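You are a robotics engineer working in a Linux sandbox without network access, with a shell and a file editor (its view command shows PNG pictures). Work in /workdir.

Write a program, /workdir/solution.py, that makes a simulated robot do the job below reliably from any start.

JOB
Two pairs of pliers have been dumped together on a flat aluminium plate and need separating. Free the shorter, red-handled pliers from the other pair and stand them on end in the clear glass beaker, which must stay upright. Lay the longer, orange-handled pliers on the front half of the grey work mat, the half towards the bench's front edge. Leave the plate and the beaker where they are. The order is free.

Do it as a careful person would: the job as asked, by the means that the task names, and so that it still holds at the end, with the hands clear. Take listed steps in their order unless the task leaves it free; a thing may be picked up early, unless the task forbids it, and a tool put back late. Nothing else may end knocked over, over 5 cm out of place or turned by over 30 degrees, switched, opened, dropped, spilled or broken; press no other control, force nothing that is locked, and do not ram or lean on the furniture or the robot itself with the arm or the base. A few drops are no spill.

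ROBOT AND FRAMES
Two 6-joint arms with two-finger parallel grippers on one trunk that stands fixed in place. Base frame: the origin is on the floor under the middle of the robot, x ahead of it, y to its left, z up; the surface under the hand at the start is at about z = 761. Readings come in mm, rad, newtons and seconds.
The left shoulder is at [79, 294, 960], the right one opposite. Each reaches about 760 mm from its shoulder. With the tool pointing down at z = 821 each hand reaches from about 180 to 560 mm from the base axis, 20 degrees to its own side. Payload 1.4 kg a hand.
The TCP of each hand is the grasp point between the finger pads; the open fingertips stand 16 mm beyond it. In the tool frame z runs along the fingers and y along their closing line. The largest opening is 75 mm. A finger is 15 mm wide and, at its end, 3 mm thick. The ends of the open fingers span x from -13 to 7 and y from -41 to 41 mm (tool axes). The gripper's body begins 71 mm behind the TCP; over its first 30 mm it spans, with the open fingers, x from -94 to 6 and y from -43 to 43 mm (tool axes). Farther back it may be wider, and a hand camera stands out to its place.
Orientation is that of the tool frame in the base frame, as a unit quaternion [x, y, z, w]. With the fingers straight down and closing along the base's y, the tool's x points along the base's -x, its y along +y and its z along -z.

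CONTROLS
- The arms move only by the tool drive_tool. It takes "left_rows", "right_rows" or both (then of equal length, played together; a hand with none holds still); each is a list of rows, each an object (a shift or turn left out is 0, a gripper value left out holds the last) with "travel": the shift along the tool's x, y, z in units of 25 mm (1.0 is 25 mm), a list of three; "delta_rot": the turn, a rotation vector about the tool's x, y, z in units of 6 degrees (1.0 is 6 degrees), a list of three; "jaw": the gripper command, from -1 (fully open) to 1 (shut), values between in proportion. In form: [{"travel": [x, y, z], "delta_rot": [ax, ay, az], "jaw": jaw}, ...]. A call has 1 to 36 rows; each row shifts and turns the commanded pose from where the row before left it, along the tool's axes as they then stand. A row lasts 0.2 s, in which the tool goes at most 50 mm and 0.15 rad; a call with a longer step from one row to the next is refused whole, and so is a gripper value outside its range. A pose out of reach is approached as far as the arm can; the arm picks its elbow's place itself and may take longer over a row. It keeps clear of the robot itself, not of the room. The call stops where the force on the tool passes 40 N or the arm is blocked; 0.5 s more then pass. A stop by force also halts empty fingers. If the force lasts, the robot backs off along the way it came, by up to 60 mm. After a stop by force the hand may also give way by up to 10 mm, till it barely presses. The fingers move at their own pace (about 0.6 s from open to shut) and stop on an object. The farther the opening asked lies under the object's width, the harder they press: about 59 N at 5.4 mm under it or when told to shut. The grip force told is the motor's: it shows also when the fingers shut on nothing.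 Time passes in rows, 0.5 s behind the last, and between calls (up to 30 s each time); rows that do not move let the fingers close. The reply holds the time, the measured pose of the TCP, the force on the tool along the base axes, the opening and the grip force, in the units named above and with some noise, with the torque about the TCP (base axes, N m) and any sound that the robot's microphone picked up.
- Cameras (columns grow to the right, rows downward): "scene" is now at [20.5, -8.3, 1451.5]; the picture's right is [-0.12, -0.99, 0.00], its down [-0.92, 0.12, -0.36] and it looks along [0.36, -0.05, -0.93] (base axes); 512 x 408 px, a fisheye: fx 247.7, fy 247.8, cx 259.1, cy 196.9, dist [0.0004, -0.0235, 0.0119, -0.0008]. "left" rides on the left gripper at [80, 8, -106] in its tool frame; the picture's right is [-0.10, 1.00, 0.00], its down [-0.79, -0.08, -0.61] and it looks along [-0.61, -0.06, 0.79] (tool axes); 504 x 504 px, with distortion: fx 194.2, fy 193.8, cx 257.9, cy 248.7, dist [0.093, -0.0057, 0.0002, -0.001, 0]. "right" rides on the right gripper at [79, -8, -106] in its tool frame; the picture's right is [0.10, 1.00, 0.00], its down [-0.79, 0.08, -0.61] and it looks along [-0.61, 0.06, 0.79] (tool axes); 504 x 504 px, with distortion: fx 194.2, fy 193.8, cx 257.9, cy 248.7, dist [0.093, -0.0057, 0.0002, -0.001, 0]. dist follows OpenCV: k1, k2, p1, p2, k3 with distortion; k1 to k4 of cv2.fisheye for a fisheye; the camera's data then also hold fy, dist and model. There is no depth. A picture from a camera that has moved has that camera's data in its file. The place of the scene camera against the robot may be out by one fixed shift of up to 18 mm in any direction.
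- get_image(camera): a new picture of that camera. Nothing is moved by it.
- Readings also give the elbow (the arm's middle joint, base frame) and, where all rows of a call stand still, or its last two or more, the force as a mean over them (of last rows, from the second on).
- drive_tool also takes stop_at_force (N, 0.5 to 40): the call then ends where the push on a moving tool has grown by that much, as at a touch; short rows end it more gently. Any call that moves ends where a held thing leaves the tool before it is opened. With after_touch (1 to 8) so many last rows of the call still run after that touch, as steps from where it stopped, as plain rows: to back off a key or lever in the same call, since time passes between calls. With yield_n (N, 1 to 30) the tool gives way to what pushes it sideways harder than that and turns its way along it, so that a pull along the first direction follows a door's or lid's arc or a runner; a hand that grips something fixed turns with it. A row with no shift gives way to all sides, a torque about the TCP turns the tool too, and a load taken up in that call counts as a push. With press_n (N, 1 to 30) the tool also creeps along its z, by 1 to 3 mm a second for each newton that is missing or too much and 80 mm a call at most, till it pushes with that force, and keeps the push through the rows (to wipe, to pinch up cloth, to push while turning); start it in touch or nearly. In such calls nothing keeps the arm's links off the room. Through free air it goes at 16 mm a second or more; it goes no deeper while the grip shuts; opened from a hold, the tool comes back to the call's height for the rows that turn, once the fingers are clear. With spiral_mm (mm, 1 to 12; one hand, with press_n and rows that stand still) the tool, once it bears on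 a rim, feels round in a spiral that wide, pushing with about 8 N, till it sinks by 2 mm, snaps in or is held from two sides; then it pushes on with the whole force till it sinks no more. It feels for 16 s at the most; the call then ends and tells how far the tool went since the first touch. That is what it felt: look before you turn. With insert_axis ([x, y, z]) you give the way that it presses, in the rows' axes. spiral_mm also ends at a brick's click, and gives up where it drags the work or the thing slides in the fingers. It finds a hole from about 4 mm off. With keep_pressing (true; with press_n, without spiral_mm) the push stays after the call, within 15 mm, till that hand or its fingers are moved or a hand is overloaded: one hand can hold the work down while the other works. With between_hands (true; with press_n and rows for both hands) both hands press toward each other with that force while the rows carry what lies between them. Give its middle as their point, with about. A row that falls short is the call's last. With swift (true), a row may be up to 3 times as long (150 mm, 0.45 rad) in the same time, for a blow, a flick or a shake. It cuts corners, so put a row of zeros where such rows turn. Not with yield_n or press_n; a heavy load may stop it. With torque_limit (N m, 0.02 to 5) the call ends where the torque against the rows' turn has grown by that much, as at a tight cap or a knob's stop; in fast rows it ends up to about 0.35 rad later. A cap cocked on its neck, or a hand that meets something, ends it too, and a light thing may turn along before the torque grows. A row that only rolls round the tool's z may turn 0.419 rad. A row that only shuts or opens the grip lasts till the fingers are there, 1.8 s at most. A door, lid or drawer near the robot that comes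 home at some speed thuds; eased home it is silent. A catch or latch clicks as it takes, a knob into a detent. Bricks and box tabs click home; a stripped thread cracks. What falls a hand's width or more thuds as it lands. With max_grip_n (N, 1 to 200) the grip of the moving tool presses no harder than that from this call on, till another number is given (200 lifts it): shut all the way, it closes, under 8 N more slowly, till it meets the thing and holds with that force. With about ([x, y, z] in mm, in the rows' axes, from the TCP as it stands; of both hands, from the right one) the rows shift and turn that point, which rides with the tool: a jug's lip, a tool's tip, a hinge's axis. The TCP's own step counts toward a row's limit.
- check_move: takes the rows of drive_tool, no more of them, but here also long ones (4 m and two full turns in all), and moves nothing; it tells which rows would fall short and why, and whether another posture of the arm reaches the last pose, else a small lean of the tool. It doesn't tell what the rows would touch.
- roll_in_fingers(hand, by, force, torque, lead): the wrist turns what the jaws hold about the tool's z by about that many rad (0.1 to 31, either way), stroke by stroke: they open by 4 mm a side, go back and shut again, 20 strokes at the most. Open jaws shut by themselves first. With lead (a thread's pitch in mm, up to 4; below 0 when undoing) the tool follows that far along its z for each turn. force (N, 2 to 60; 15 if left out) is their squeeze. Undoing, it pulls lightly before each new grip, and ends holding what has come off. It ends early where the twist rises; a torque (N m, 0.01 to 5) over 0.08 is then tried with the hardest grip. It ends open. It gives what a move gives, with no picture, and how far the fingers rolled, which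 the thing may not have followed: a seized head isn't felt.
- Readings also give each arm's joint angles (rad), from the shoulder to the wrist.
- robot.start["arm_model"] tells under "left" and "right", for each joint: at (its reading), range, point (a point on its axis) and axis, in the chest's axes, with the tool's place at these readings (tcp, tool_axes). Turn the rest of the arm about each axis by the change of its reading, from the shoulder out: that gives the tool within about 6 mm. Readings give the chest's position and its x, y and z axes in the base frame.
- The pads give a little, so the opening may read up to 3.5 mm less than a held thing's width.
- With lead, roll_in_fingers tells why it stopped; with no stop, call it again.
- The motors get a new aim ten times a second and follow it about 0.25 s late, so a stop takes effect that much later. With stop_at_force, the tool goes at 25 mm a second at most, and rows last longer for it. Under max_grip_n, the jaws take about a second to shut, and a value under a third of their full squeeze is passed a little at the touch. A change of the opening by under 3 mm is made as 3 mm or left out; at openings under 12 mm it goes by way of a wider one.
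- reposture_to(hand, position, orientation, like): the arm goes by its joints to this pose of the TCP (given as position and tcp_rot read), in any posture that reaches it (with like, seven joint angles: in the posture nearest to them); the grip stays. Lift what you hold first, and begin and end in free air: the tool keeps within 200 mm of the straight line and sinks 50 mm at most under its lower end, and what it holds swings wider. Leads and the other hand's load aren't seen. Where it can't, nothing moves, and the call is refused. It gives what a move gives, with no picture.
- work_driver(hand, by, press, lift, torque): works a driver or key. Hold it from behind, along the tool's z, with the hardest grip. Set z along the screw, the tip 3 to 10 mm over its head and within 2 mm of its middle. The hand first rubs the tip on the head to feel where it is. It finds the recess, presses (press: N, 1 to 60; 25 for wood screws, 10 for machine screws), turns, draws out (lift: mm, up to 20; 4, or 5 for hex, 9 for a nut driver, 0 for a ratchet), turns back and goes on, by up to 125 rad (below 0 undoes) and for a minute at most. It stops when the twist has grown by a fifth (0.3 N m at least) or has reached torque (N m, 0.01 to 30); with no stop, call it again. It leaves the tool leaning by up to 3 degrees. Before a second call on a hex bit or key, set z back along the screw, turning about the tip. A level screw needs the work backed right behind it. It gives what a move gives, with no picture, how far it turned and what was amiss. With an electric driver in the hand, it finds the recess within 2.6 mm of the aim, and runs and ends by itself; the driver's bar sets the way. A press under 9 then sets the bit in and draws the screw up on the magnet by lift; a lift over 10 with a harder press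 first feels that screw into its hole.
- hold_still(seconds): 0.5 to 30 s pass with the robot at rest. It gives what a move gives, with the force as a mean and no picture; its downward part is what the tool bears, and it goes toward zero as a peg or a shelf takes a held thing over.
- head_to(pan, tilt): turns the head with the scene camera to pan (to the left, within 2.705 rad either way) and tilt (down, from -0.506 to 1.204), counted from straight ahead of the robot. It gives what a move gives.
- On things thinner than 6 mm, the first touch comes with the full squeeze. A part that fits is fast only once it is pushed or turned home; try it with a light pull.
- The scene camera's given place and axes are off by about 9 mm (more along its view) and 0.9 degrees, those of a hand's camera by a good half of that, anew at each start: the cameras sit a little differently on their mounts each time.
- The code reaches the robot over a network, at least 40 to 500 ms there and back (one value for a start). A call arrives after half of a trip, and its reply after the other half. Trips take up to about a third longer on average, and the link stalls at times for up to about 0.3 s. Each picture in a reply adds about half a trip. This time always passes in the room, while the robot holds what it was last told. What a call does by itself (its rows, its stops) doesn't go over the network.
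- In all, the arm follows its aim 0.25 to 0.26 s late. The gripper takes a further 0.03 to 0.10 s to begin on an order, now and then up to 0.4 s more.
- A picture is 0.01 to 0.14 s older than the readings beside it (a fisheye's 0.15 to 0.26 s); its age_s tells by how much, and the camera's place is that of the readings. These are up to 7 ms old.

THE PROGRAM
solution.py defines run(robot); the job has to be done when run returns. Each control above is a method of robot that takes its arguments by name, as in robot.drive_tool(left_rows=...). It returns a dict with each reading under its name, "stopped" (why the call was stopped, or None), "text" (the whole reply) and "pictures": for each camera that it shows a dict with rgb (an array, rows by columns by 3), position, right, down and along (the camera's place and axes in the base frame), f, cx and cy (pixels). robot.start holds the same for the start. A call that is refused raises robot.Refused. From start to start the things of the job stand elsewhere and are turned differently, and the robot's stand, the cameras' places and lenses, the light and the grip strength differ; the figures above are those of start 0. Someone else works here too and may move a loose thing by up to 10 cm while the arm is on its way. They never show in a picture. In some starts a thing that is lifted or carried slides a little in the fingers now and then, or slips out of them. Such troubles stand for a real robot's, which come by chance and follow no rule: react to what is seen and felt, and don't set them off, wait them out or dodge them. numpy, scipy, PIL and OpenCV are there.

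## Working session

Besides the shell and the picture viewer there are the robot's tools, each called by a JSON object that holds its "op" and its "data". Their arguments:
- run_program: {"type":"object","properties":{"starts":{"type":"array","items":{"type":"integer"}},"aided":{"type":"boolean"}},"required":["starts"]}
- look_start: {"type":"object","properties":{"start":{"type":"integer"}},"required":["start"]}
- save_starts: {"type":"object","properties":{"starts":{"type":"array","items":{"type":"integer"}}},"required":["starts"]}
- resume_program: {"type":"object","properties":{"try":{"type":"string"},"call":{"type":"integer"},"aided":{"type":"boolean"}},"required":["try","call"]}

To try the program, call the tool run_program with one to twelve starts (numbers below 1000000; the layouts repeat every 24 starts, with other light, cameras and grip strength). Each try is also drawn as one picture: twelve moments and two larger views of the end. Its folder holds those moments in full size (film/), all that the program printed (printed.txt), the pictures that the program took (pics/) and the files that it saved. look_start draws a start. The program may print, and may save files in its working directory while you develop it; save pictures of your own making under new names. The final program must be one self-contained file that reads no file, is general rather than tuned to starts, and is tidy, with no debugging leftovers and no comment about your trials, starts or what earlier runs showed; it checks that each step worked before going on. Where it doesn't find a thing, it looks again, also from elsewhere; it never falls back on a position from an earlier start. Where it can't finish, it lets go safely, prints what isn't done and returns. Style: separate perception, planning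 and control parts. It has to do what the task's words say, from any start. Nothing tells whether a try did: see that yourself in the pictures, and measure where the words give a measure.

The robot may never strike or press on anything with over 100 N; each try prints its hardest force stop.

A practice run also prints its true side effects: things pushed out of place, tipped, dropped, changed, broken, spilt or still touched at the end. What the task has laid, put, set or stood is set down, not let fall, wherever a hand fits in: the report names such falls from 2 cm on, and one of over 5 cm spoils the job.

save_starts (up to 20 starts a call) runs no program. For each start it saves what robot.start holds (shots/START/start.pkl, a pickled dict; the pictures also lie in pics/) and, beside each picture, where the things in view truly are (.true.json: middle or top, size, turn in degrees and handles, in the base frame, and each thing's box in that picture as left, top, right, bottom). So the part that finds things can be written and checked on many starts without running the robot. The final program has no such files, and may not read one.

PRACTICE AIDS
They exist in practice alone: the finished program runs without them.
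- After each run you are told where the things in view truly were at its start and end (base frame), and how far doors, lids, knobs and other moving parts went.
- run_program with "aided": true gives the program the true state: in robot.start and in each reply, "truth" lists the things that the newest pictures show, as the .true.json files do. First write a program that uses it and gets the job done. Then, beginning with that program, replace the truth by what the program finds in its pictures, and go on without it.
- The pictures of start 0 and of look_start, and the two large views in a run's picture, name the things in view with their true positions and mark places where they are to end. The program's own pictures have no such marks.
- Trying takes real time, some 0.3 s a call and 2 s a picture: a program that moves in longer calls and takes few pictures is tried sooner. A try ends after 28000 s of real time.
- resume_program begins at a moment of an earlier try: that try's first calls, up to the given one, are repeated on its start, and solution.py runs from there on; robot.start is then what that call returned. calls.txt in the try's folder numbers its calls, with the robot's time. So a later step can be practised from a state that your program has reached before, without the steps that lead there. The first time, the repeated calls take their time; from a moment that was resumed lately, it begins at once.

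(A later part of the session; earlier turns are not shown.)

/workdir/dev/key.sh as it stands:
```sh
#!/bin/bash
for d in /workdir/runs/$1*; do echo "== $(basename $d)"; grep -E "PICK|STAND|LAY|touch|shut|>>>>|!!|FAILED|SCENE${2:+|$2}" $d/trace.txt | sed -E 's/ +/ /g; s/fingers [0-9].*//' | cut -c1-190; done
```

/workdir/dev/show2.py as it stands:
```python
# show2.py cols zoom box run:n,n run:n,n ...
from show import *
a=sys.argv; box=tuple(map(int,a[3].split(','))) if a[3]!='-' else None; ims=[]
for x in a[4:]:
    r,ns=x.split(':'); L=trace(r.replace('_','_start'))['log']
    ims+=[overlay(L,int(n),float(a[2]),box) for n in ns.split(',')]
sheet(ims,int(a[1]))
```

View /workdir/dev/a.png

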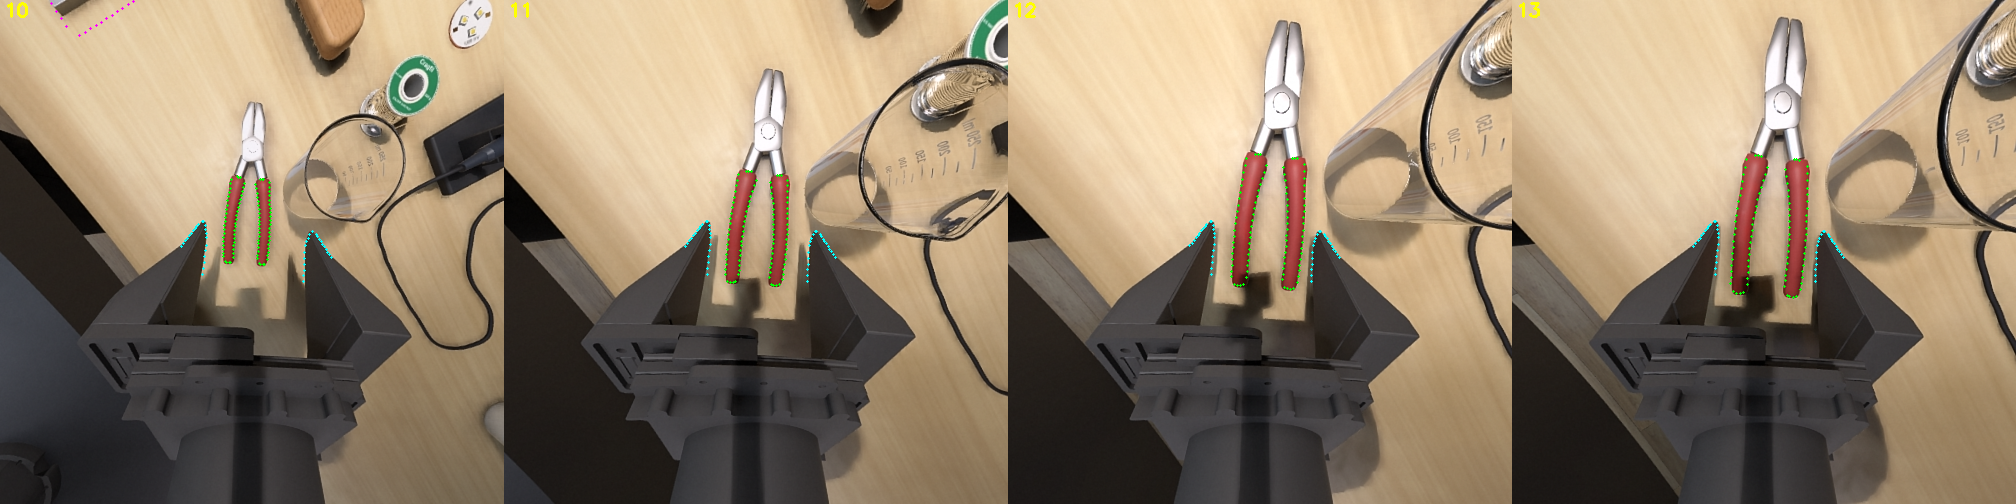

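```bash
cd /workdir; for s in 32 45; do echo "== $s"; grep -E "SCENE|standing|PICK|DROP|>>>>|!!|STAND|LAY|shut|touch" runs/023_start$s/trace.txt | sed -E 's/ +/ /g; s/fingers [0-9].*//' | cut -c1-200 | head -50; done
```

```text
== 32
 8.7 #3 SCENE plate [359.1 13.3] rim [ 376.2 -221.7] stands False {'orange': [361, 53, 776, -88, 0, 83], 'red': [369, 54, 787, -90, 1, 94]}
 8.7 PICK red ['handles', 'finish'] ('0.67', 'left', 4, 1, 30, -4.5, 75)
 18.3 PICK red ['handles', 'finish'] ('0.76', 'left', 12, 1, 30, -5.8, 75)
 38.1 shut 53.7 
 42.1 !! drive_tool stopped in row 1 (left hand): the held thing left the tool; the commanded pose is now the measured one | []
 42.1 >>>> Setback: the red pliers have slipped out of the fingers.
 48.9 #8 SCENE plate [360. 13.] rim [ 376.7 -221.9] stands False {'orange': [363, 52, 776, -90, 0, 76], 'red': [351, 61, 788, -86, -2, 91]}
 48.9 PICK red ['handles', 'finish'] ('0.60', 'left', -6, 1, 30, 8.5, 75)
 60.0 PICK red ['handles', 'finish'] None
 60.0 PICK red ['handles', 'put_aside'] None
 60.0 PICK red ['head', 'put_aside'] ('0.68', 'left', 96, -1, 3, -2.8, 69)
 73.2 PICK red ['handles', 'finish'] None
 73.2 PICK red ['handles', 'put_aside'] None
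 73.2 PICK red ['head', 'put_aside'] ('0.62', 'left', 96, -1, 4, -2.5, 69)
 97.3 shut 25.4 
101.8 LAY 1.02 (array([365., 245., 769.]), array([45., 0., 0.]))
135.9 touch True lowest z 758.0 ypr [44.4 0.1 -0.1] lag [ 7.1 3.6 12.8]
148.9 #19 SCENE plate [359.7 13.2] rim [ 376.4 -221.9] stands False {'orange': [365, 54, 775, -90, 0, 94], 'red': [335, 210, 769, 44, 0, 94]}
148.9 PICK red ['handles', 'finish'] ('1.02', 'left', 12, 1, 25, 0.0, 74)
165.2 PICK red ['handles', 'finish'] ('1.01', 'left', 12, 1, 25, 0.0, 75)
185.9 touch True tips z 764.3 lag [-0.8 1.6 10.5]
187.7 shut 54.0 
192.2 STAND 1.02 -90 dip 28
192.2 DROP red [323.2 207.2 873.5] 5
195.6 !! drive_tool None | ['heard: thud']
198.8 shut 0.0 
198.8 DROP at [373.6 108.9 913.2]
198.8 >>>> Setback: induced.
210.0 #25 SCENE plate [359.7 12.7] rim [ 376.3 -221.9] stands False {'orange': [364, 54, 775, -90, 0, 93], 'red': [352, 147, 787, 57, 0, 94]}
210.0 PICK red ['handles', 'finish'] ('0.60', 'left', -6, 1, 30, 0.0, 65)
226.2 PICK red ['handles', 'finish'] ('0.55', 'left', 12, 1, 25, -6.2, 75)
247.4 shut 54.0 
251.8 STAND 0.90 -90 dip 30
257.9 !! drive_tool stopped in row 19 (left hand): the held thing left the tool; the commanded pose is now the measured one | ['heard: thud']
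257.9 >>>> Setback: the red pliers have slipped out of the fingers.
267.0 standing 70 [ 280.7 -160.5]
267.0 #31 SCENE plate [359.7 12.6] rim [ 384.7 -228.5] stands False {'orange': [362, 51, 776, -88, 1, 94], 'red': [306, -193, 788, 66, 0, 85]}
267.0 PICK red ['handles', 'finish'] ('0.16', 'right', -6, 1, 30, 0.0, 74)
267.0 PICK red ['handles', 'put_aside'] ('0.50', 'left', 30, -1, 25, 0.0, 74)
267.0 PICK red ['head', 'put_aside'] ('0.90', 'left', 96, -1, 26, -0.0, 38)
282.9 PICK red ['handles', 'finish'] None
282.9 PICK red ['handles', 'put_aside'] ('0.30', 'left', 46, -1, 25, 0.0, 75)
282.9 PICK red ['head', 'put_aside'] ('0.59', 'left', 96, -1, 19, 0.3, 34)
310.8 shut 24.1 
315.4 LAY 1.02 (array([300., 269., 769.]), array([90., 0., 0.]))
345.0 touch False lowest z 753.5 ypr [89.7 -0.1 0. ] lag [ 2.2 6.9 -1.6]
345.0 >>>> Setback: the pliers do not reach the surface.
357.0 #40 SCENE plate [359.8 13. ] rim [ 385. -228.4] stands False {'orange': [362, 51, 776, -88, 1, 94], 'red': [281, 503, 769, 50, 5, 89]}
357.0 LAY 1.02 (array([309.4, 240.4, 769. ]), array([-105., 0., 0.]))
392.6 touch True lowest z 767.8 ypr [-105.3 0.6 -0. ] lag [-1.1 -7.1 0.4]
== 45
 8.8 #3 SCENE plate [383.3 101.1] rim [ 425.1 -162.9] stands False {'orange': [385, 141, 776, -89, 0, 69], 'red': [393, 142, 788, -90, 1, 94]}
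 8.8 PICK red ['handles', 'finish'] ('0.83', 'left', 12, 1, 25, -4.8, 75)
 18.4 PICK red ['handles', 'finish'] ('0.88', 'left', 12, 1, 25, -5.5, 75)
 33.5 shut 53.4 
 37.7 STAND 1.04 -82 dip 25
 37.7 DROP red [384.3 146.7 899.3] 35
 46.8 !! drive_tool None | ['heard: thud']
 49.8 shut 0.0 
 49.8 DROP at [ 416.9 -67. 1031.3]
 49.8 >>>> Setback: induced.
 58.1 standing 85 [ 455.3 -120.9]
 58.1 #9 SCENE plate [383.9 100.9] rim [ 425.3 -162.9] stands True {'orange': [391, 141, 776, -91, 0, 94]}
 58.1 PICK orange ['handles', 'finish'] ('0.82', 'left', 50, 1, 24, 0.0, 74)
 70.1 PICK orange ['handles', 'finish'] ('0.82', 'left', 50, 1, 24, 0.0, 74)
 74.4 >>>> Setback: the orange pliers are not where they were.
 84.3 standing 83 [ 455.1 -121. ]
 84.3 #12 SCENE plate [383.7 101.3] rim [ 425.1 -163. ] stands True {'orange': [373, 146, 776, -90, 10, 94]}
 84.3 PICK orange ['handles'] ('0.30', 'right', 82, 1, -10, 0.0, 74)
 84.3 PICK orange ['head'] ('0.90', 'left', 88, -1, 2, -0.0, 75)
 97.1 PICK orange ['handles'] ('0.30', 'left', 82, -1, 0, 0.0, 74)
 97.1 PICK orange ['head'] ('0.88', 'left', 88, -1, 0, -0.0, 74)
116.5 touch True tips z 774.6 lag [ 1.6 -4.6 10.5]
118.2 shut 48.8 
135.4 standing 83 [ 454.5 -120.5]
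135.4 #17 SCENE plate [383.2 101.1] rim [ 424.5 -162.5] stands True {'orange': [374, 141, 775, -90, 0, 94]}
135.4 PICK orange ['handles', 'finish'] ('0.76', 'left', 30, 1, 24, 0.0, 74)
145.7 PICK orange ['handles', 'finish'] ('0.73', 'left', 50, 1, 24, 0.0, 74)
164.6 touch True tips z 769.5 lag [ 2.3 -4.6 10.2]
166.2 shut 53.0 
170.5 LAY 0.75 (array([526.5, 188.3, 775.7]), array([ 93., 0., -15.]))
170.5 DROP orange [355.5 147.2 875.6] 26
182.8 shut 0.0 
182.8 DROP at [414.9 163.6 950. ]
182.8 >>>> Setback: induced.
188.8 standing 81 [ 455.9 -121.2]
188.8 #23 SCENE plate [383.9 100.8] rim [ 425.9 -163.2] stands True {'orange': [425, 101, 774, 139, 0, 94]}
188.8 PICK orange ['handles', 'finish'] ('0.85', 'left', 50, 1, 0, 0.0, 74)
201.2 PICK orange ['handles', 'finish'] ('0.85', 'left', 50, 1, 0, 0.0, 74)
216.4 >>>> Setback: the fingers do not get round the orange pliers.
228.7 standing 85 [ 453. -120.7]
228.7 #28 SCENE plate [383.6 101.1] rim [ 425. -162.7] stands True {'orange': [425, 101, 774, 139, 0, 94]}
228.7 PICK orange ['handles', 'finish'] ('0.85', 'left', 50, 1, 0, 0.0, 74)
228.7 PICK orange ['handles', 'put_aside'] ('0.53', 'left', 50, 1, 12, 0.0, 75)
228.7 PICK orange ['head', 'put_aside'] ('0.25', 'left', 88, 1, 11, -0.0, 74)
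241.6 PICK orange ['handles', 'finish'] ('0.85', 'left', 50, 1, 0, 0.0, 74)
241.6 PICK orange ['handles', 'put_aside'] ('0.53', 'left', 50, 1, 0, 0.0, 74)
241.6 PICK orange ['head', 'put_aside'] ('0.25', 'left', 88, 1, 10, -0.2, 75)
258.3 shut 48.0 
262.5 LAY 0.85 (array([536.7, 128.3, 775.7]), array([ 97., -0., -15.]))
277.0 !! drive_tool None | ['heard: thud']
```

```bash
cd /workdir; for s in 27 47; do echo "== $s"; grep -E "SCENE|standing|PICK|DROP|>>>>|!!|STAND|LAY|shut|touch" runs/023_start$s/trace.txt | sed -E 's/ +/ /g; s/fingers [0-9].*//' | cut -c1-200 | head -42; done
```

```text
== 27
 8.8 #3 SCENE plate [328.1 113.6] rim [ 324.7 -161.3] stands False {'orange': [330, 155, 775, -90, 0, 78], 'red': [339, 155, 787, -91, 0, 94]}
 8.8 PICK red ['handles', 'finish'] ('0.95', 'left', 12, 1, 20, -4.7, 75)
 16.8 PICK red ['handles', 'finish'] ('0.72', 'left', 12, 1, 20, -6.0, 75)
 36.9 shut 52.4 
 41.1 STAND 1.02 -105 dip 20
 41.1 DROP red [326.8 156.7 904. ] 31
 49.6 !! drive_tool None | ['heard: thud']
 52.3 shut 0.0 
 52.3 DROP at [ 346.1 -21.4 1012.6]
 52.3 >>>> Setback: induced.
 60.0 standing 75 [324.2 -68.7]
 60.0 #9 SCENE plate [327.9 113.7] rim [ 324.2 -160.7] stands False {'orange': [336, 155, 775, -91, 0, 94], 'red': [368, -88, 787, 114, 0, 80]}
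 60.0 PICK red ['handles', 'finish'] None
 60.0 PICK red ['handles', 'put_aside'] ('0.18', 'left', 30, 1, -10, 0.0, 74)
 60.0 PICK red ['head', 'put_aside'] ('0.25', 'left', 96, 1, -1, -0.0, 36)
 77.8 PICK red ['handles', 'finish'] None
 77.8 PICK red ['handles', 'put_aside'] None
 77.8 PICK red ['head', 'put_aside'] ('0.25', 'left', 95, 1, -10, 0.0, 68)
 93.0 >>>> Setback: the red pliers are not where they were.
107.8 standing 73 [324.4 -70.7]
107.8 #14 SCENE plate [327.7 113.8] rim [ 324.4 -160.7] stands False {'orange': [336, 155, 775, -91, 0, 94], 'red': [368, -87, 787, 114, 0, 81]}
107.8 PICK red ['handles', 'finish'] None
107.8 PICK red ['handles', 'put_aside'] ('0.20', 'left', 30, 1, -10, 0.0, 74)
107.8 PICK red ['head', 'put_aside'] ('0.23', 'left', 96, 1, 11, -0.0, 69)
124.8 PICK red ['handles', 'finish'] None
124.8 PICK red ['handles', 'put_aside'] None
124.8 PICK red ['head', 'put_aside'] ('0.25', 'left', 95, 1, -10, -0.1, 68)
146.6 >>>> Setback: the fingers do not get round the red pliers.
162.2 standing 74 [324.5 -70.7]
162.2 #19 SCENE plate [327.9 113.7] rim [ 324.5 -160.7] stands False {'orange': [337, 155, 775, -91, 0, 94], 'red': [368, -86, 787, 114, 0, 83]}
162.2 PICK red ['handles', 'finish'] None
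162.2 PICK red ['handles', 'put_aside'] ('0.19', 'left', 30, 1, -10, 0.0, 74)
162.2 PICK red ['head', 'put_aside'] ('0.25', 'left', 96, 1, 10, -0.0, 69)
180.5 PICK red ['handles', 'finish'] None
180.5 PICK red ['handles', 'put_aside'] None
180.5 PICK red ['head', 'put_aside'] ('0.25', 'left', 95, 1, -10, -0.5, 41)
204.1 >>>> Setback: the fingers do not get round the red pliers.
220.8 standing 75 [324.5 -69.1]
220.8 #24 SCENE plate [327.7 113.9] rim [ 324.5 -161.1] stands False {'orange': [337, 156, 776, -92, 0, 94], 'red': [368, -88, 788, 114, 0, 80]}
220.8 PICK red ['handles', 'finish'] None
220.8 PICK red ['handles', 'put_aside'] ('0.24', 'left', 30, 1, -10, 0.0, 74)
220.8 PICK red ['head', 'put_aside'] ('0.25', 'left', 96, 1, -10, -0.0, 38)
== 47
 8.4 #3 SCENE plate [434.9 31.6] rim [ 410.3 -162. ] stands False {'orange': [438, 72, 776, -90, 0, 71], 'red': [446, 72, 787, -91, 1, 93]}
 8.4 PICK red ['handles', 'finish'] ('0.86', 'left', 12, 1, 25, -4.8, 75)
 17.1 PICK red ['handles', 'finish'] ('0.96', 'left', 12, 1, 25, -4.8, 75)
 30.7 shut 54.4 
 34.6 STAND 1.03 -98 dip 24
 34.6 DROP red [434.6 76.7 892.8] 6
 38.0 !! drive_tool None | ['heard: thud']
 40.6 shut 0.0 
 40.6 DROP at [424.5 41.6 929.7]
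 40.6 >>>> Setback: induced.
 46.7 #9 SCENE plate [435.1 31.6] rim [ 410.4 -161.9] stands False {'orange': [443, 72, 776, -93, 0, 81], 'red': [429, 64, 787, -104, 0, 94]}
 46.7 PICK red ['handles', 'finish'] ('0.55', 'left', 12, 1, 25, 6.2, 75)
 57.0 PICK red ['handles', 'finish'] ('0.95', 'left', 12, 1, 20, 0.0, 75)
 72.6 shut 54.0 
 76.6 STAND 1.02 -98 dip 20
 76.6 DROP red [424.7 67.1 875.8] 34
 85.5 !! drive_tool None | ['heard: thud']
 88.1 shut 0.0 
 88.1 DROP at [ 419.3 -58.7 1018. ]
 88.1 >>>> Setback: induced.
 96.2 standing 64 [ 340.7 -104.5]
 96.2 #15 SCENE plate [434.6 31.1] rim [ 412.7 -166.5] stands False {'orange': [446, 72, 775, -91, 0, 94], 'red': [404, -132, 787, 90, 10, 70]}
 96.2 PICK red ['handles'] ('0.30', 'right', 46, -1, 20, 0.0, 74)
 96.2 PICK red ['head'] ('0.63', 'right', 96, -1, 1, 0.1, 72)
109.8 PICK red ['handles'] ('0.30', 'right', 46, -1, 20, 0.0, 74)
109.8 PICK red ['head'] ('0.59', 'right', 96, -1, 3, 0.6, 73)
133.3 shut 32.0 
150.2 standing 53 [ 347.5 -102.1]
150.2 #20 SCENE plate [436.6 31.4] rim [ 415.5 -170.1] stands False {'orange': [436, 70, 776, -81, 0, 94], 'red': [415, -141, 772, 92, 10, 63]}
150.2 PICK red ['handles', 'finish'] None
150.2 PICK red ['handles', 'put_aside'] None
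150.2 PICK red ['head', 'put_aside'] ('0.18', 'left', 106, 1, -13, 0.0, 32)
165.9 PICK red ['handles', 'finish'] None
165.9 PICK red ['handles', 'put_aside'] None
165.9 PICK red ['head', 'put_aside'] None
165.9 >>>> Setback: no hand has a useful grip on the red pliers.
175.2 standing 50 [ 348.7 -102.3]
175.2 #22 SCENE plate [436.6 31.2] rim [ 415.7 -170.3] stands False {'orange': [436, 70, 776, -81, 0, 94], 'red': [415, -145, 771, 89, 11, 60]}
175.2 PICK red ['handles', 'finish'] None
175.2 PICK red ['handles', 'put_aside'] None
175.2 PICK red ['head', 'put_aside'] None
175.2 >>>> Setback: no hand has a useful grip on the red pliers.
```

```bash
cd /workdir/dev; python show2.py 4 2.2 150,90,390,290 023_27:9 023_47:15,20 023_32:31 023_45:9,23 023_40:9 023_41:9; grep -E "SCENE|standing|PICK|DROP|>>>>|!!|STAND|LAY|shut|touch" ../runs/023_start32/trace.txt | sed -E 's/ +/ /g; s/fingers [0-9].*//' | cut -c1-200 | tail -n +51 | head -40
```

```text
409.3 #45 SCENE plate [359.7 12.9] rim [ 384.8 -228.5] stands False {'orange': [362, 51, 776, -88, 1, 94], 'red': [324, 280, 769, -106, 0, 90]}
409.3 PICK red ['handles', 'finish'] ('1.02', 'left', 12, 1, 25, 0.0, 74)
418.1 PICK red ['handles', 'finish'] ('1.02', 'left', 12, 1, 25, 0.0, 74)
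438.8 touch True tips z 760.7 lag [ 3.2 -1. 8.2]
440.5 shut 53.7 
443.4 !! drive_tool stopped in row 7 (left hand): the held thing left the tool; the commanded pose is now the measured one | []
443.4 >>>> Setback: the red pliers have slipped out of the fingers.
448.8 #50 SCENE plate [359.7 13.2] rim [ 385. -228.4] stands False {'orange': [362, 51, 776, -88, 1, 94], 'red': [324, 285, 768, -108, 0, 90]}
448.8 PICK red ['handles', 'finish'] ('0.93', 'left', 12, 1, 25, 0.0, 74)
458.1 PICK red ['handles', 'finish'] ('1.02', 'left', 12, 1, 25, 0.0, 75)
480.6 touch True tips z 761.1 lag [ 2. -0.2 9.6]
482.4 shut 53.7 
486.9 STAND 1.03 -90 dip 25
532.2 touch True lowest z 785.8 ypr [ -50.1 89.7 -140. ] lag [ 5.1 -1.2 14.2]
552.8 standing 70 [ 443. -168.4]
552.8 #61 SCENE plate [359.8 12.3] rim [ 443. -168.4] stands True {'orange': [362, 50, 776, -88, 1, 94]}
552.8 PICK orange ['handles', 'finish'] ('0.61', 'right', 30, 1, 0, 0.0, 75)
566.3 PICK orange ['handles', 'finish'] ('0.36', 'right', 50, 1, 0, 0.0, 75)
591.1 touch True tips z 772.1 lag [ 0.1 -1.1 9.9]
593.0 shut 52.5 
598.1 LAY 0.36 (array([514.1, 28.2, 775.7]), array([101., 0., -15.]))
598.1 DROP orange [354.9 46.4 864.3] 31
610.0 shut 0.0 
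610.0 DROP at [435.2 35.2 858.9]
610.0 >>>> Setback: induced.
620.2 standing 65 [ 443. -168.4]
620.2 #67 SCENE plate [360.2 12.3] rim [ 443. -168.4] stands True {'orange': [456, 1, 773, 133, 0, 94]}
620.2 PICK orange ['handles', 'finish'] ('0.83', 'left', 66, 1, 0, 0.0, 74)
634.4 PICK orange ['handles', 'finish'] ('0.60', 'left', 66, 1, 0, 0.0, 75)
657.2 shut 50.3 
661.7 LAY 0.81 (array([502.7, 80.6, 775.7]), array([ 93., 0., -15.]))
688.2 touch True lowest z 763.5 ypr [ 93.3 0.5 -15. ] lag [-7. 1.4 2.3]
704.9 standing 70 [ 443. -168.4]
704.9 #77 SCENE plate [356.7 11.4] rim [ 443. -168.4] stands True {'orange': [513, 45, 769, 92, 0, 93]}
```

View /workdir/dev/a.png

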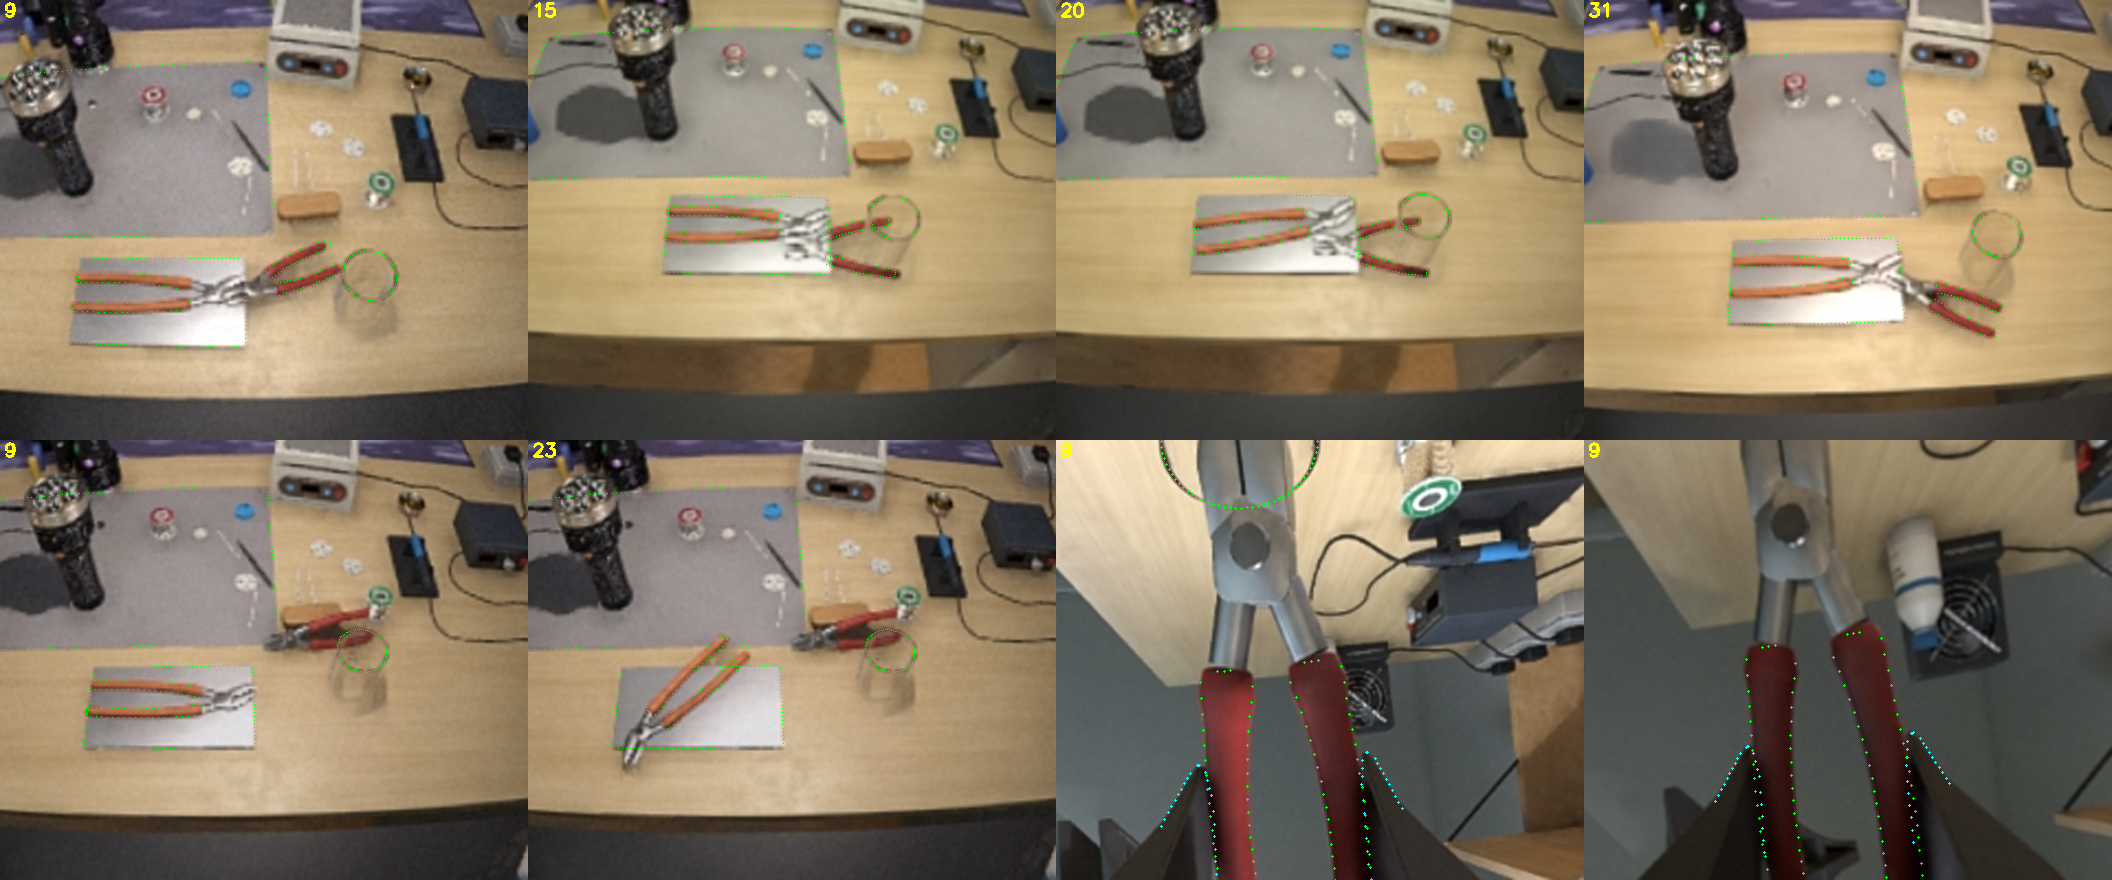

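```bash
cd /workdir; awk '$1>=480 && $1<=553' runs/023_start32/trace.txt | cut -c1-200; cd dev; python show2.py 4 1.0 - 023_32:55,56,57,58,59,60,61
```

```text
480.6   touch True tips z 761.1 lag [ 2.  -0.2  9.6]
482.4   shut 53.7 fingers 5 [-1.4 -1.4 -6.6]
486.9   #55 held 62/65 change [-0.   0.2 -0.3] [-1.2 -0.4  0.1] grip at [ 7.3 -0.1 12.6] splay 0.4
486.9   #55 ground 86/84
486.9   #55 tie d [ 2.5  2.5 -2.7] offset [-11.3 -16.6   5.1] twist [ 0.4  3.3 -1.8]
486.9 STAND 1.03 -90 dip 25
498.2   sweep left [ 394.6 -125.8 1020. ] lag [ -1.7   7.1 -13.8] 3.2deg
499.8   move to [ 385.  -164.5 1013.9] left [-0.1 -0.4  2.5] 0.5deg lag [ -1.8   6.7 -11.3]
499.8   #56 held 58/66 change [-0.5 -0.   0.1] [0.6 0.4 0. ] grip at [ 7.7 -0.1 12.5] splay 0.2
499.8   #56 rim 22/25 [ -2.5 -26.6  -2.9] [ 0.  -0.2 -0.8]
499.8   #56 tie d [ 3.2 24.5  4.1] offset [-8.1  7.9  9.2] twist [ 0.1  0.8 -0.2]
502.5   move to [ 385.1 -175.3  991.8] left [ 0.6 -1.8 -1.8] 0.3deg lag [ -0.1   5.1 -13.5]
502.5   #57 held 58/65 change [-0.2 -0.1  0.1] [ 0.2  0.1 -0. ] grip at [ 7.9 -0.  12.5] splay 0.2
502.5   #57 rim 41/40 [-3.3  4.8 25.4] [ 0.1 -1.7 -4.4]
502.5   #57 tie d [  6.7 -13.3 -22.3] offset [ -1.4  -5.4 -13.1] twist [ 0.9  5.2 -1.7]
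508.7   move to [ 385.  -215.9  988.6] left [ 0.8 -0.7  0.5] 0.6deg lag [ -0.6   3.1 -34.5]
515.5   move to [ 385.  -215.9  950.6] left [ 1.8 -3.3 21. ] 2.0deg lag [ -0.6 -13.3  34. ]
515.5   #58 held 52/65 change [ 0.1 -0.2 -0. ] [ 0.1 -0.8 -0.1] grip at [ 7.9  0.1 12.4] splay 0.1
515.5   #58 rim FAILED 22/57 [  4.5 -12.2   7.6] [-0.2  5.  -3.9]
522.7   move to [ 384.8 -216.   923.6] left [-0.7 -7.  45.8] 5.7deg lag [ -6.7 -21.   58.8]
522.7   #59 held 59/64 change [-0.1 -0.   0.3] [-0.1 -9.5  1.9] grip at [ 9.9  0.5 10.5] splay 0.0
529.9   move to [ 384.4 -217.8  894.6] left [ 0.1 -0.5  4.2] 0.1deg lag [ 5.6 -0.8 17.2]
532.2   touch True lowest z 785.8 ypr [ -50.1   89.7 -140. ] lag [ 5.1 -1.2 14.2]
532.2   #60 held FAILED 17/72 change [20.1 -0.7  1.5] [ -0.6 -30.    1.2] grip at [-4.3  1.4 12.9] splay -0.1
538.8   move to [ 383.7 -155.2  914.8] left [-1.4  1.6 -4.5] 0.8deg lag [ -3.5  -0.6 -13.1]
540.7   move to [ 382.3 -153.6  960.4] left [ 1.4 -0.8  1.4] 0.7deg lag [ -2.1  -1.4 -11.7]
551.4   sweep left [ 259.4  409.5 1034.1] lag [ 3.1 -1.3 -0.7] 0.5deg
552.8   standing 70 [ 443.  -168.4]
552.8 #61 SCENE plate [359.8  12.3] rim [ 443.  -168.4] stands True {'orange': [362, 50, 776, -88, 1, 94]}
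552.8 PICK orange ['handles', 'finish'] ('0.61', 'right', 30, 1, 0, 0.0, 75)
```

View /workdir/dev/a.png

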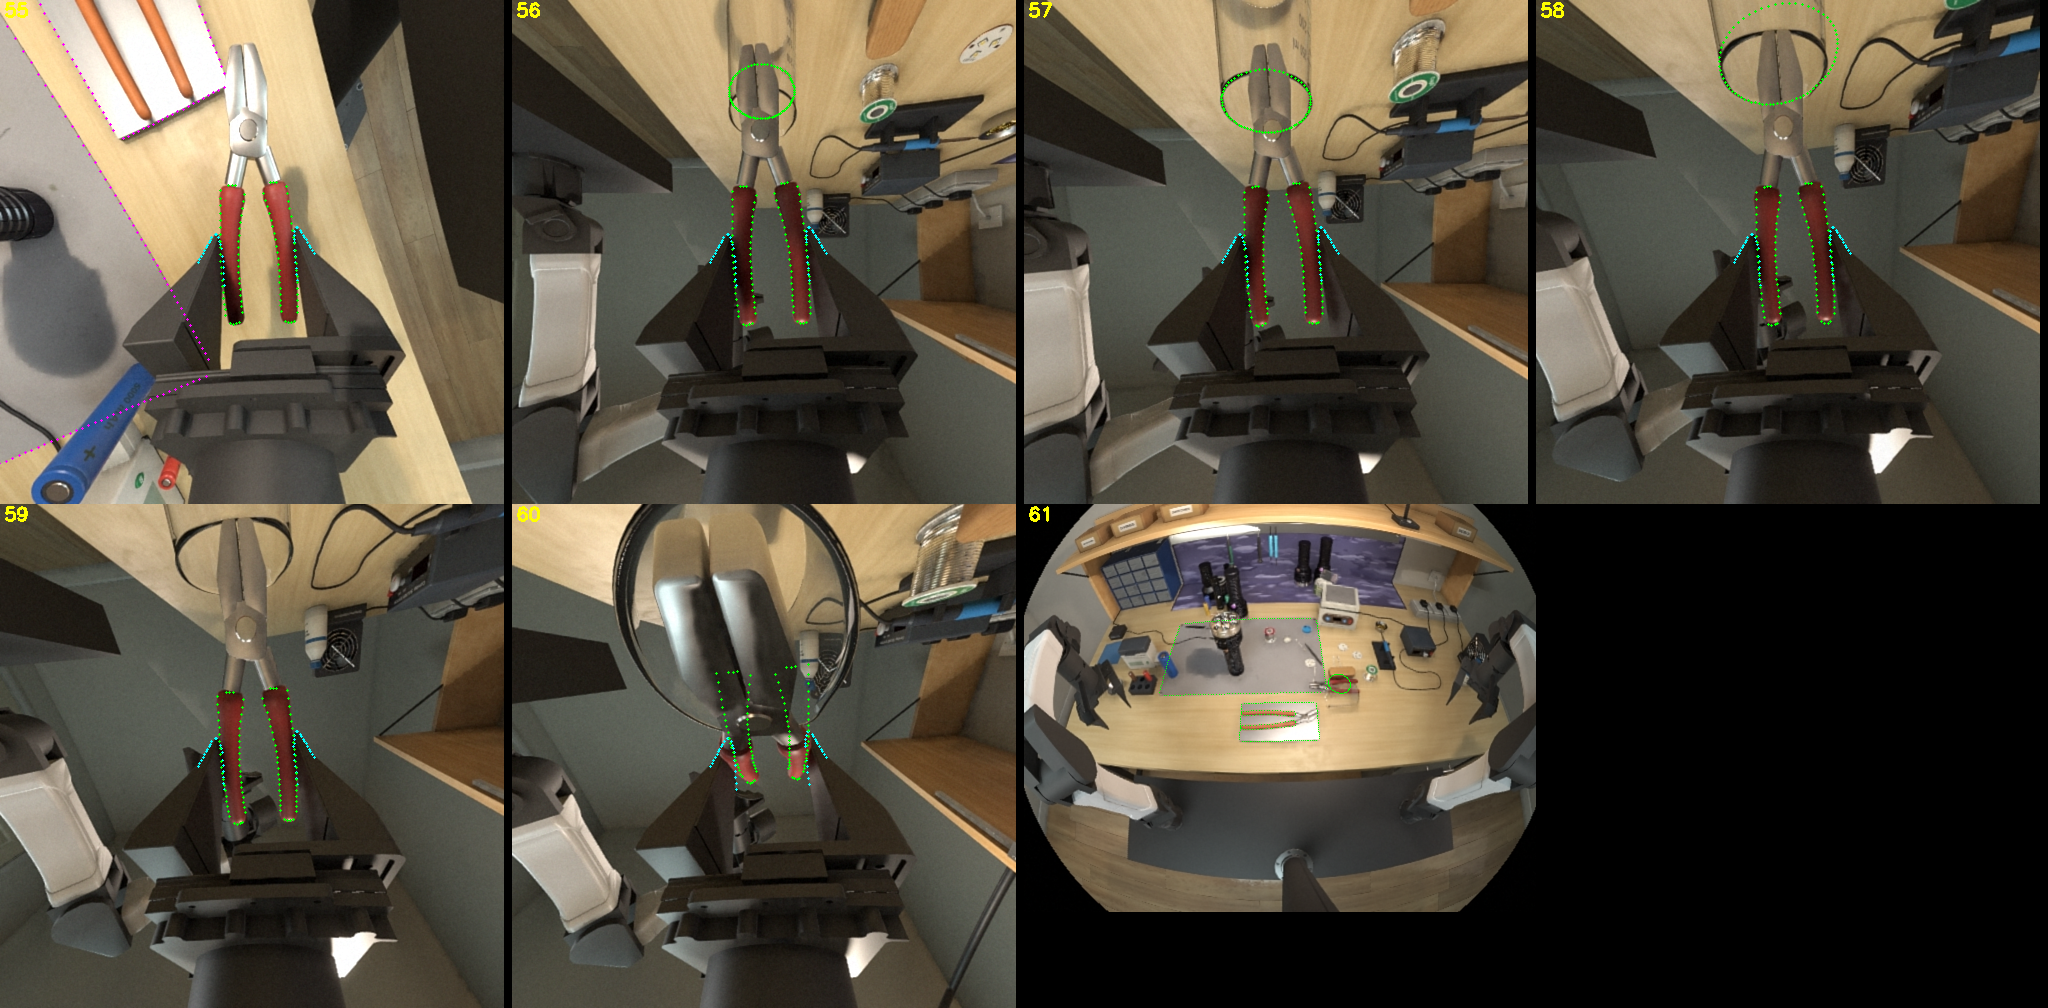

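```bash
cd /workdir; cat dev/show.py | head -60; for d in runs/0{15,16,19,20,21,22,23}_*; do echo -n "$(basename $d): "; grep -E -A1 " rim [0-9F]" $d/trace.txt | grep -vE "^--|move|held|SCENE" | sed -E 's/^ *[0-9.]+ +//; s/ +/ /g; s/offset.*//; s/#[0-9]+ rim ([A-Z ]*[0-9/]+) .*/\1/; s/#[0-9]+ tie d//; s/\[ /[/' | tr '\n' ' '; echo; done | cut -c1-200
```

```text
# show.py RUN n1,n2,.. [cols] [zoom] [box]
from load import *
import sys
def trace(run): return pickle.load(open(glob.glob(f'/workdir/runs/{run}/trace.pkl')[0],'rb'))
SH={'red':RED,'orange':ORANGE,'line':RIM,'grey':PLATE}
def PL(d): return d and Placed(SH[d['cue']],d['pose'],d['splay'],d['hits'],d['visible'])
def overlay(L,n,zoom=1,box=None):
    E=[e for e in L if e['n']==n and 'pic' in e]; v=View(E[0]['pic']); o=np.array(box[:2] if box else (0,0))
    im=v.rgb if box is None else v.rgb[box[1]:box[3],box[0]:box[2]]; im=cv2.resize(im,None,fx=zoom,fy=zoom,interpolation=cv2.INTER_CUBIC if zoom>1 else cv2.INTER_AREA)
    for e in E:
        v.pose=e['pose']; it=[]
        if 'm' in e and (e['kind']!='standing' or e['m']['hits']>30): it=[(PL(e['m']),(255,0,255) if e['kind']=='plate' else (0,255,0))]
        if e['kind']=='look': it=[(Placed(Outline.fingertips(e['opening']),e['tool']),(0,255,255))]
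        if e['kind']=='ground': it=[(Placed(Outline('grey',e['pts'],e['pts']),np.eye(4)),(255,0,255))]
        if e['kind']=='scene' and e['scene']:
            s=e['scene']; it=[(p,(0,255,0)) for p in[Placed(MAT,s['mat']),Placed(PLATE,s['plate']),Placed(RIM,s['rim'])]+[PL(p) for p in s['lying']] if p.pose is not None]
        for m,col in it:
            for p in (v.project(carry(m.pose,m.shape.splayed(m.shape.outline(carry(inverse(m.pose),v.eye))[0],m.splay)))-o+.5)*zoom-.5: cv2.circle(im,tuple(int(a) for a in np.round(p)),1 if zoom>=.8 and not v.fisheye else 0,col,-1)
    cv2.putText(im,str(n),(4,16),0,.6,(255,255,0),2); return im
if __name__=='__main__':
    a=sys.argv; L=trace(a[1])['log']; box=tuple(map(int,a[5].split(','))) if len(a)>5 else None
    sheet([overlay(L,int(n),float(a[4]) if len(a)>4 else 1,box) for n in a[2].split(',')],int(a[3]) if len(a)>3 else 4)
015_start16: 53/52  [-3.6 -5.3 1.3]  52/53  [-2.4 -0.1 -0.2]  45/49  [0.5 5.6 -2.6]  
015_start2: 52/56  [-0.5 -8.6 -0.5]  49/52  [-3.4 -0.7 -0.6]  38/49  [1.4 1.7 -0.7]  
015_start3: 38/42  [1.9 -16.3 -3.8]  49/53  [-3.6 2.1 -0.3]  48/51  [0.8 1.4 0.3]  
015_start4: 32/32  [11.6 -6. -17.1]  50/56  [-4.6 -0.2 3.6]  47/50  [-0.9 0.7 -0.1]  
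016_start11: 
016_start12: 42/42  [5.1 -0.8 -11.2]  43/48  [-2.6 -0.5 -1.9]  38/50  [4.9 3.3 -0.9]  
016_start17: FAILED 20/20 >>>> Setback: the beaker is not where it was. FAILED 20/19 >>>> Setback: the beaker is not where it was. FAILED 23/23 >>>> Setback: the beaker is not where it was. FAILED 21/
016_start22: 38/41  [-0.1 -4.7 -4.4]  47/49  [-3.9 -0.3 -1.1]  39/50  [3.8 4.8 -2.2]  
016_start5: 40/39  [6.2 2.1 -5.7]  51/54  [-0.6 -5.1 -0.2]  37/50  [4.3 -0.1 -1.8]  
016_start7: 52/51  [1.6 4.5 -9.4]  49/49  [-2.5 -4.1 0.7]  38/49  [7.7 8.2 0.8]  
019_start10: 38/36  [-2.4 -7.2 -2.7]  51/51  [-6.1 -0.2 0.7]  45/49  [0.9 5.7 -2.1]  
019_start13: 22/19  [4.7 19.8 -15.4]  49/53  [3.5 -13.6 -2.7]  40/50  [0.4 -0.7 -1.3]  
019_start14: 33/35  [1.4 6.2 -9.2]  48/46  [-1.2 -9. 1.4]  45/50  [0.6 0.5 -0.3]  
019_start18: 41/41  [6.2 -9.8 -2.6]  48/49  [-3.3 0.6 -2. ]  45/51  [1.4 2. -1.8]  
019_start19: 35/34  [1.7 0.9 -4.4]  40/45  [-2.9 0.6 -1.8]  33/50  [3.9 4.9 -3.9]  
019_start20: 27/33  [8.4 -4.7 -5. ]  44/55  [-7.5 1.6 -0.8]  40/52  [5.4 3.6 2.2]  
019_start6: 32/36  [3.2 -0.1 -2.7]  45/55  [-2.9 -5.7 1.7]  FAILED 29/50 
019_start8: 25/24  [1.8 1.5 -18.7]  52/53  [2.4 3.3 3.1]  40/48  [4.7 3.4 -2.6]  
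020_start0: 27/26  [-5.7 -2.2 -26.6]  46/47  [1.2 -0.6 3.2]  50/54  [5.7 5.1 0.4]  
020_start1: 34/32  [1.8 -11.5 -4.9]  39/42  [-4.5 -1.6 0.5]  33/50  [1.2 7.6 -0.7]  
020_start11: 48/53  [1.6 -3. 1.2]  45/56  [-2.6 -1.9 -0.3]  41/50  [0.2 -0.2 -0.4]  
020_start15: 
020_start17: 18/17  [-2.1 -22.2 11.1]  32/30  [-1.7 -1. -0.6]  38/46  [-7.7 9.5 -1.9]  
020_start21: 30/29  [7.5 7.1 -5.6]  45/44  [1.5 -6.5 -2.7]  48/52  [1.2 1.6 -2.2]  
020_start23: 22/20  [-1.3 -2.8 -5.9]  37/37  [-1.2 0.1 4.9]  FAILED 30/50 
020_start9: 29/29  [9.4 -0.9 -8.3]  39/42  [-0.7 -5.1 -0.5]  40/49  [0.6 9.3 -2.7]  
021_start24: FAILED 14/51 30/41  [-2.1 23.7 -21.8]  51/49  [11.8 -10.4 -4.6]  48/49  [2. -1.8 -0.9]  
021_start25: 30/27  [2.3 -12.2 -7.1]  FAILED 17/24 >>>> Setback: the beaker's rim is not before the pliers. 29/25  [3.4 -9.7 -6.4]  FAILED 16/26 >>>> Setback: the beaker's rim is not before the pliers
021_start26: 53/53  [4.9 -10.3 -5. ]  52/52  [-3.5 1.1 -0.8]  52/52  [1.6 1.6 -0.4]  
021_start27: 28/28  [11.9 -17.4 -10.4]  40/42  [-4.6 5.4 5.2]  47/52  [0.4 2.6 -0. ]  
021_start28: 22/20  [5. 14.4 -10. ]  40/44  [-4. -13.9 -3.7]  46/51  [-0.9 0.7 -1.4]  
021_start29: 25/24  [-6.3 -1.7 -19.5]  52/52  [6. 2. 10.5]  37/51  [5.1 0.4 -2. ]  
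021_start30: 26/26  [6.6 4.5 -4.2]  39/41  [-2.7 -5.6 0.2]  FAILED 27/52 
021_start31: 30/32  [-3.9 -0.5 -16.4]  47/56  [-7. -1.7 -2.8]  38/52  [0.1 -1.3 -0.8]  
021_start32: 33/32  [9.3 11.2 -10.2]  55/55  [2.8 -6.1 -3.8]  50/52  [-0.2 0.5 -1. ]  
021_start33: 27/27  [3.7 -2.3 -14.9]  50/54  [0.9 3.1 5.4]  38/51  [6.4 3.4 -1.7]  
021_start34: 48/51  [-2.3 -10.3 -2.3]  51/54  [-7.4 3.2 0.3]  45/50  [0.4 4.3 -2.9]  
021_start35: 30/30  [0.1 2.6 -1.5]  40/42  [-0.7 -10.5 -0. ]  37/51  [3.4 4.8 -2.5]  
022_start36: 26/27  [4.3 7.1 -9.2]  36/40  [2.2 -4.3 -2.1]  37/49  [2. 1.1 -1.7]  
022_start37: FAILED 17/17 FAILED 25/39 30/44  [8.5 6.2 -21.5]  52/53  [-2.6 -7.8 2.9]  40/50  [4.4 3.8 -1.6]  
022_start38: 27/26  [4.1 9.4 -6.4]  43/45  [-1.6 -15.6 -0.3]  41/52  [3.6 1.4 -1.9]  
022_start39: 26/24  [5.3 -5.7 -14.5]  33/35  [-2.3 4.8 1.5]  FAILED 32/53 
022_start40: 49/48  [0. -11. -2.]  45/50  [-3.8 1.7 -0.2]  43/49  [-1.7 4.6 -2.8]  
022_start41: 49/54  [-7.7 -22.4 2.5]  36/40  [0.5 -0.2 -0.2]  41/51  [-5.1 7.4 0.9]  
022_start42: 26/28  [7.7 -19.4 -12.2]  54/53  [-7.2 10.5 7.3]  44/50  [1.8 2.8 -1.7]  
022_start43: 40/39  [1.9 2.2 -8.7]  55/57  [-2.2 0.8 -3. ]  47/49  [1.7 3. -1.9]  
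022_start44: FAILED 23/30 
022_start45: 23/22  [9.2 4.3 -16.4]  48/53  [1.6 1.6 1.5]  51/52  [0.1 0.1 -1.3]  
022_start46: 27/35  [-5.9 -11.7 -22.6]  28/30  [-2.9 7.1 12.6]  37/50  [3.8 7.6 -1.3]  
022_start47: 31/29  [6.7 -10.2 -2.4]  36/37  [-5.7 3.5 3.8]  FAILED 28/48 
023_start26: 
023_start27: 
023_start32: 22/25  [3.2 24.5 4.1]  41/40  [6.7 -13.3 -22.3]  FAILED 22/57 
023_start40: 37/33  [5.7 0.8 0.5]  
023_start41: 34/34  [0.3 -34.6 9.3]  
023_start45: 
023_start46: 26/26  [-3.3 4. -7.5]  41/42  [0.5 0.8 -0.4]  
023_start47: 
```

```bash
cd /workdir; for r in 021_start24 022_start37 022_start44 021_start25 022_start46 019_start13 021_start28 022_start42; do echo $r $(grep -E " rim [0-9F]" runs/$r/trace.txt | sed -E 's/^ *[0-9.]+ +//; s/ +/ /g; s/rim//' | cut -d'[' -f1 | tr '\n' ' '); done
```

```text
021_start24 #20 FAILED 14/51 #21 30/41 #22 51/49 #23 48/49
022_start37 #9 FAILED 17/17 #10 FAILED 25/39 #11 30/44 #12 52/53 #13 40/50
022_start44 #9 FAILED 23/30
021_start25 #9 30/27 #10 FAILED 17/24 #12 29/25 #13 FAILED 16/26 #15 33/31 #16 22/24 #17 30/39
022_start46 #9 27/35 #10 28/30 #11 37/50
019_start13 #9 22/19 #10 49/53 #11 40/50
021_start28 #9 22/20 #10 40/44 #11 46/51
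022_start42 #9 26/28 #10 54/53 #11 44/50
```

```bash
cd /workdir/dev; python show2.py 7 1.7 170,0,350,190 023_32:56,57 021_24:20,21,22 022_37:9,10,11,12 022_44:9 021_25:9,10,16 022_46:9,10 019_13:9,10 021_28:9,10 022_42:9,10
```

```text
(no output)
```

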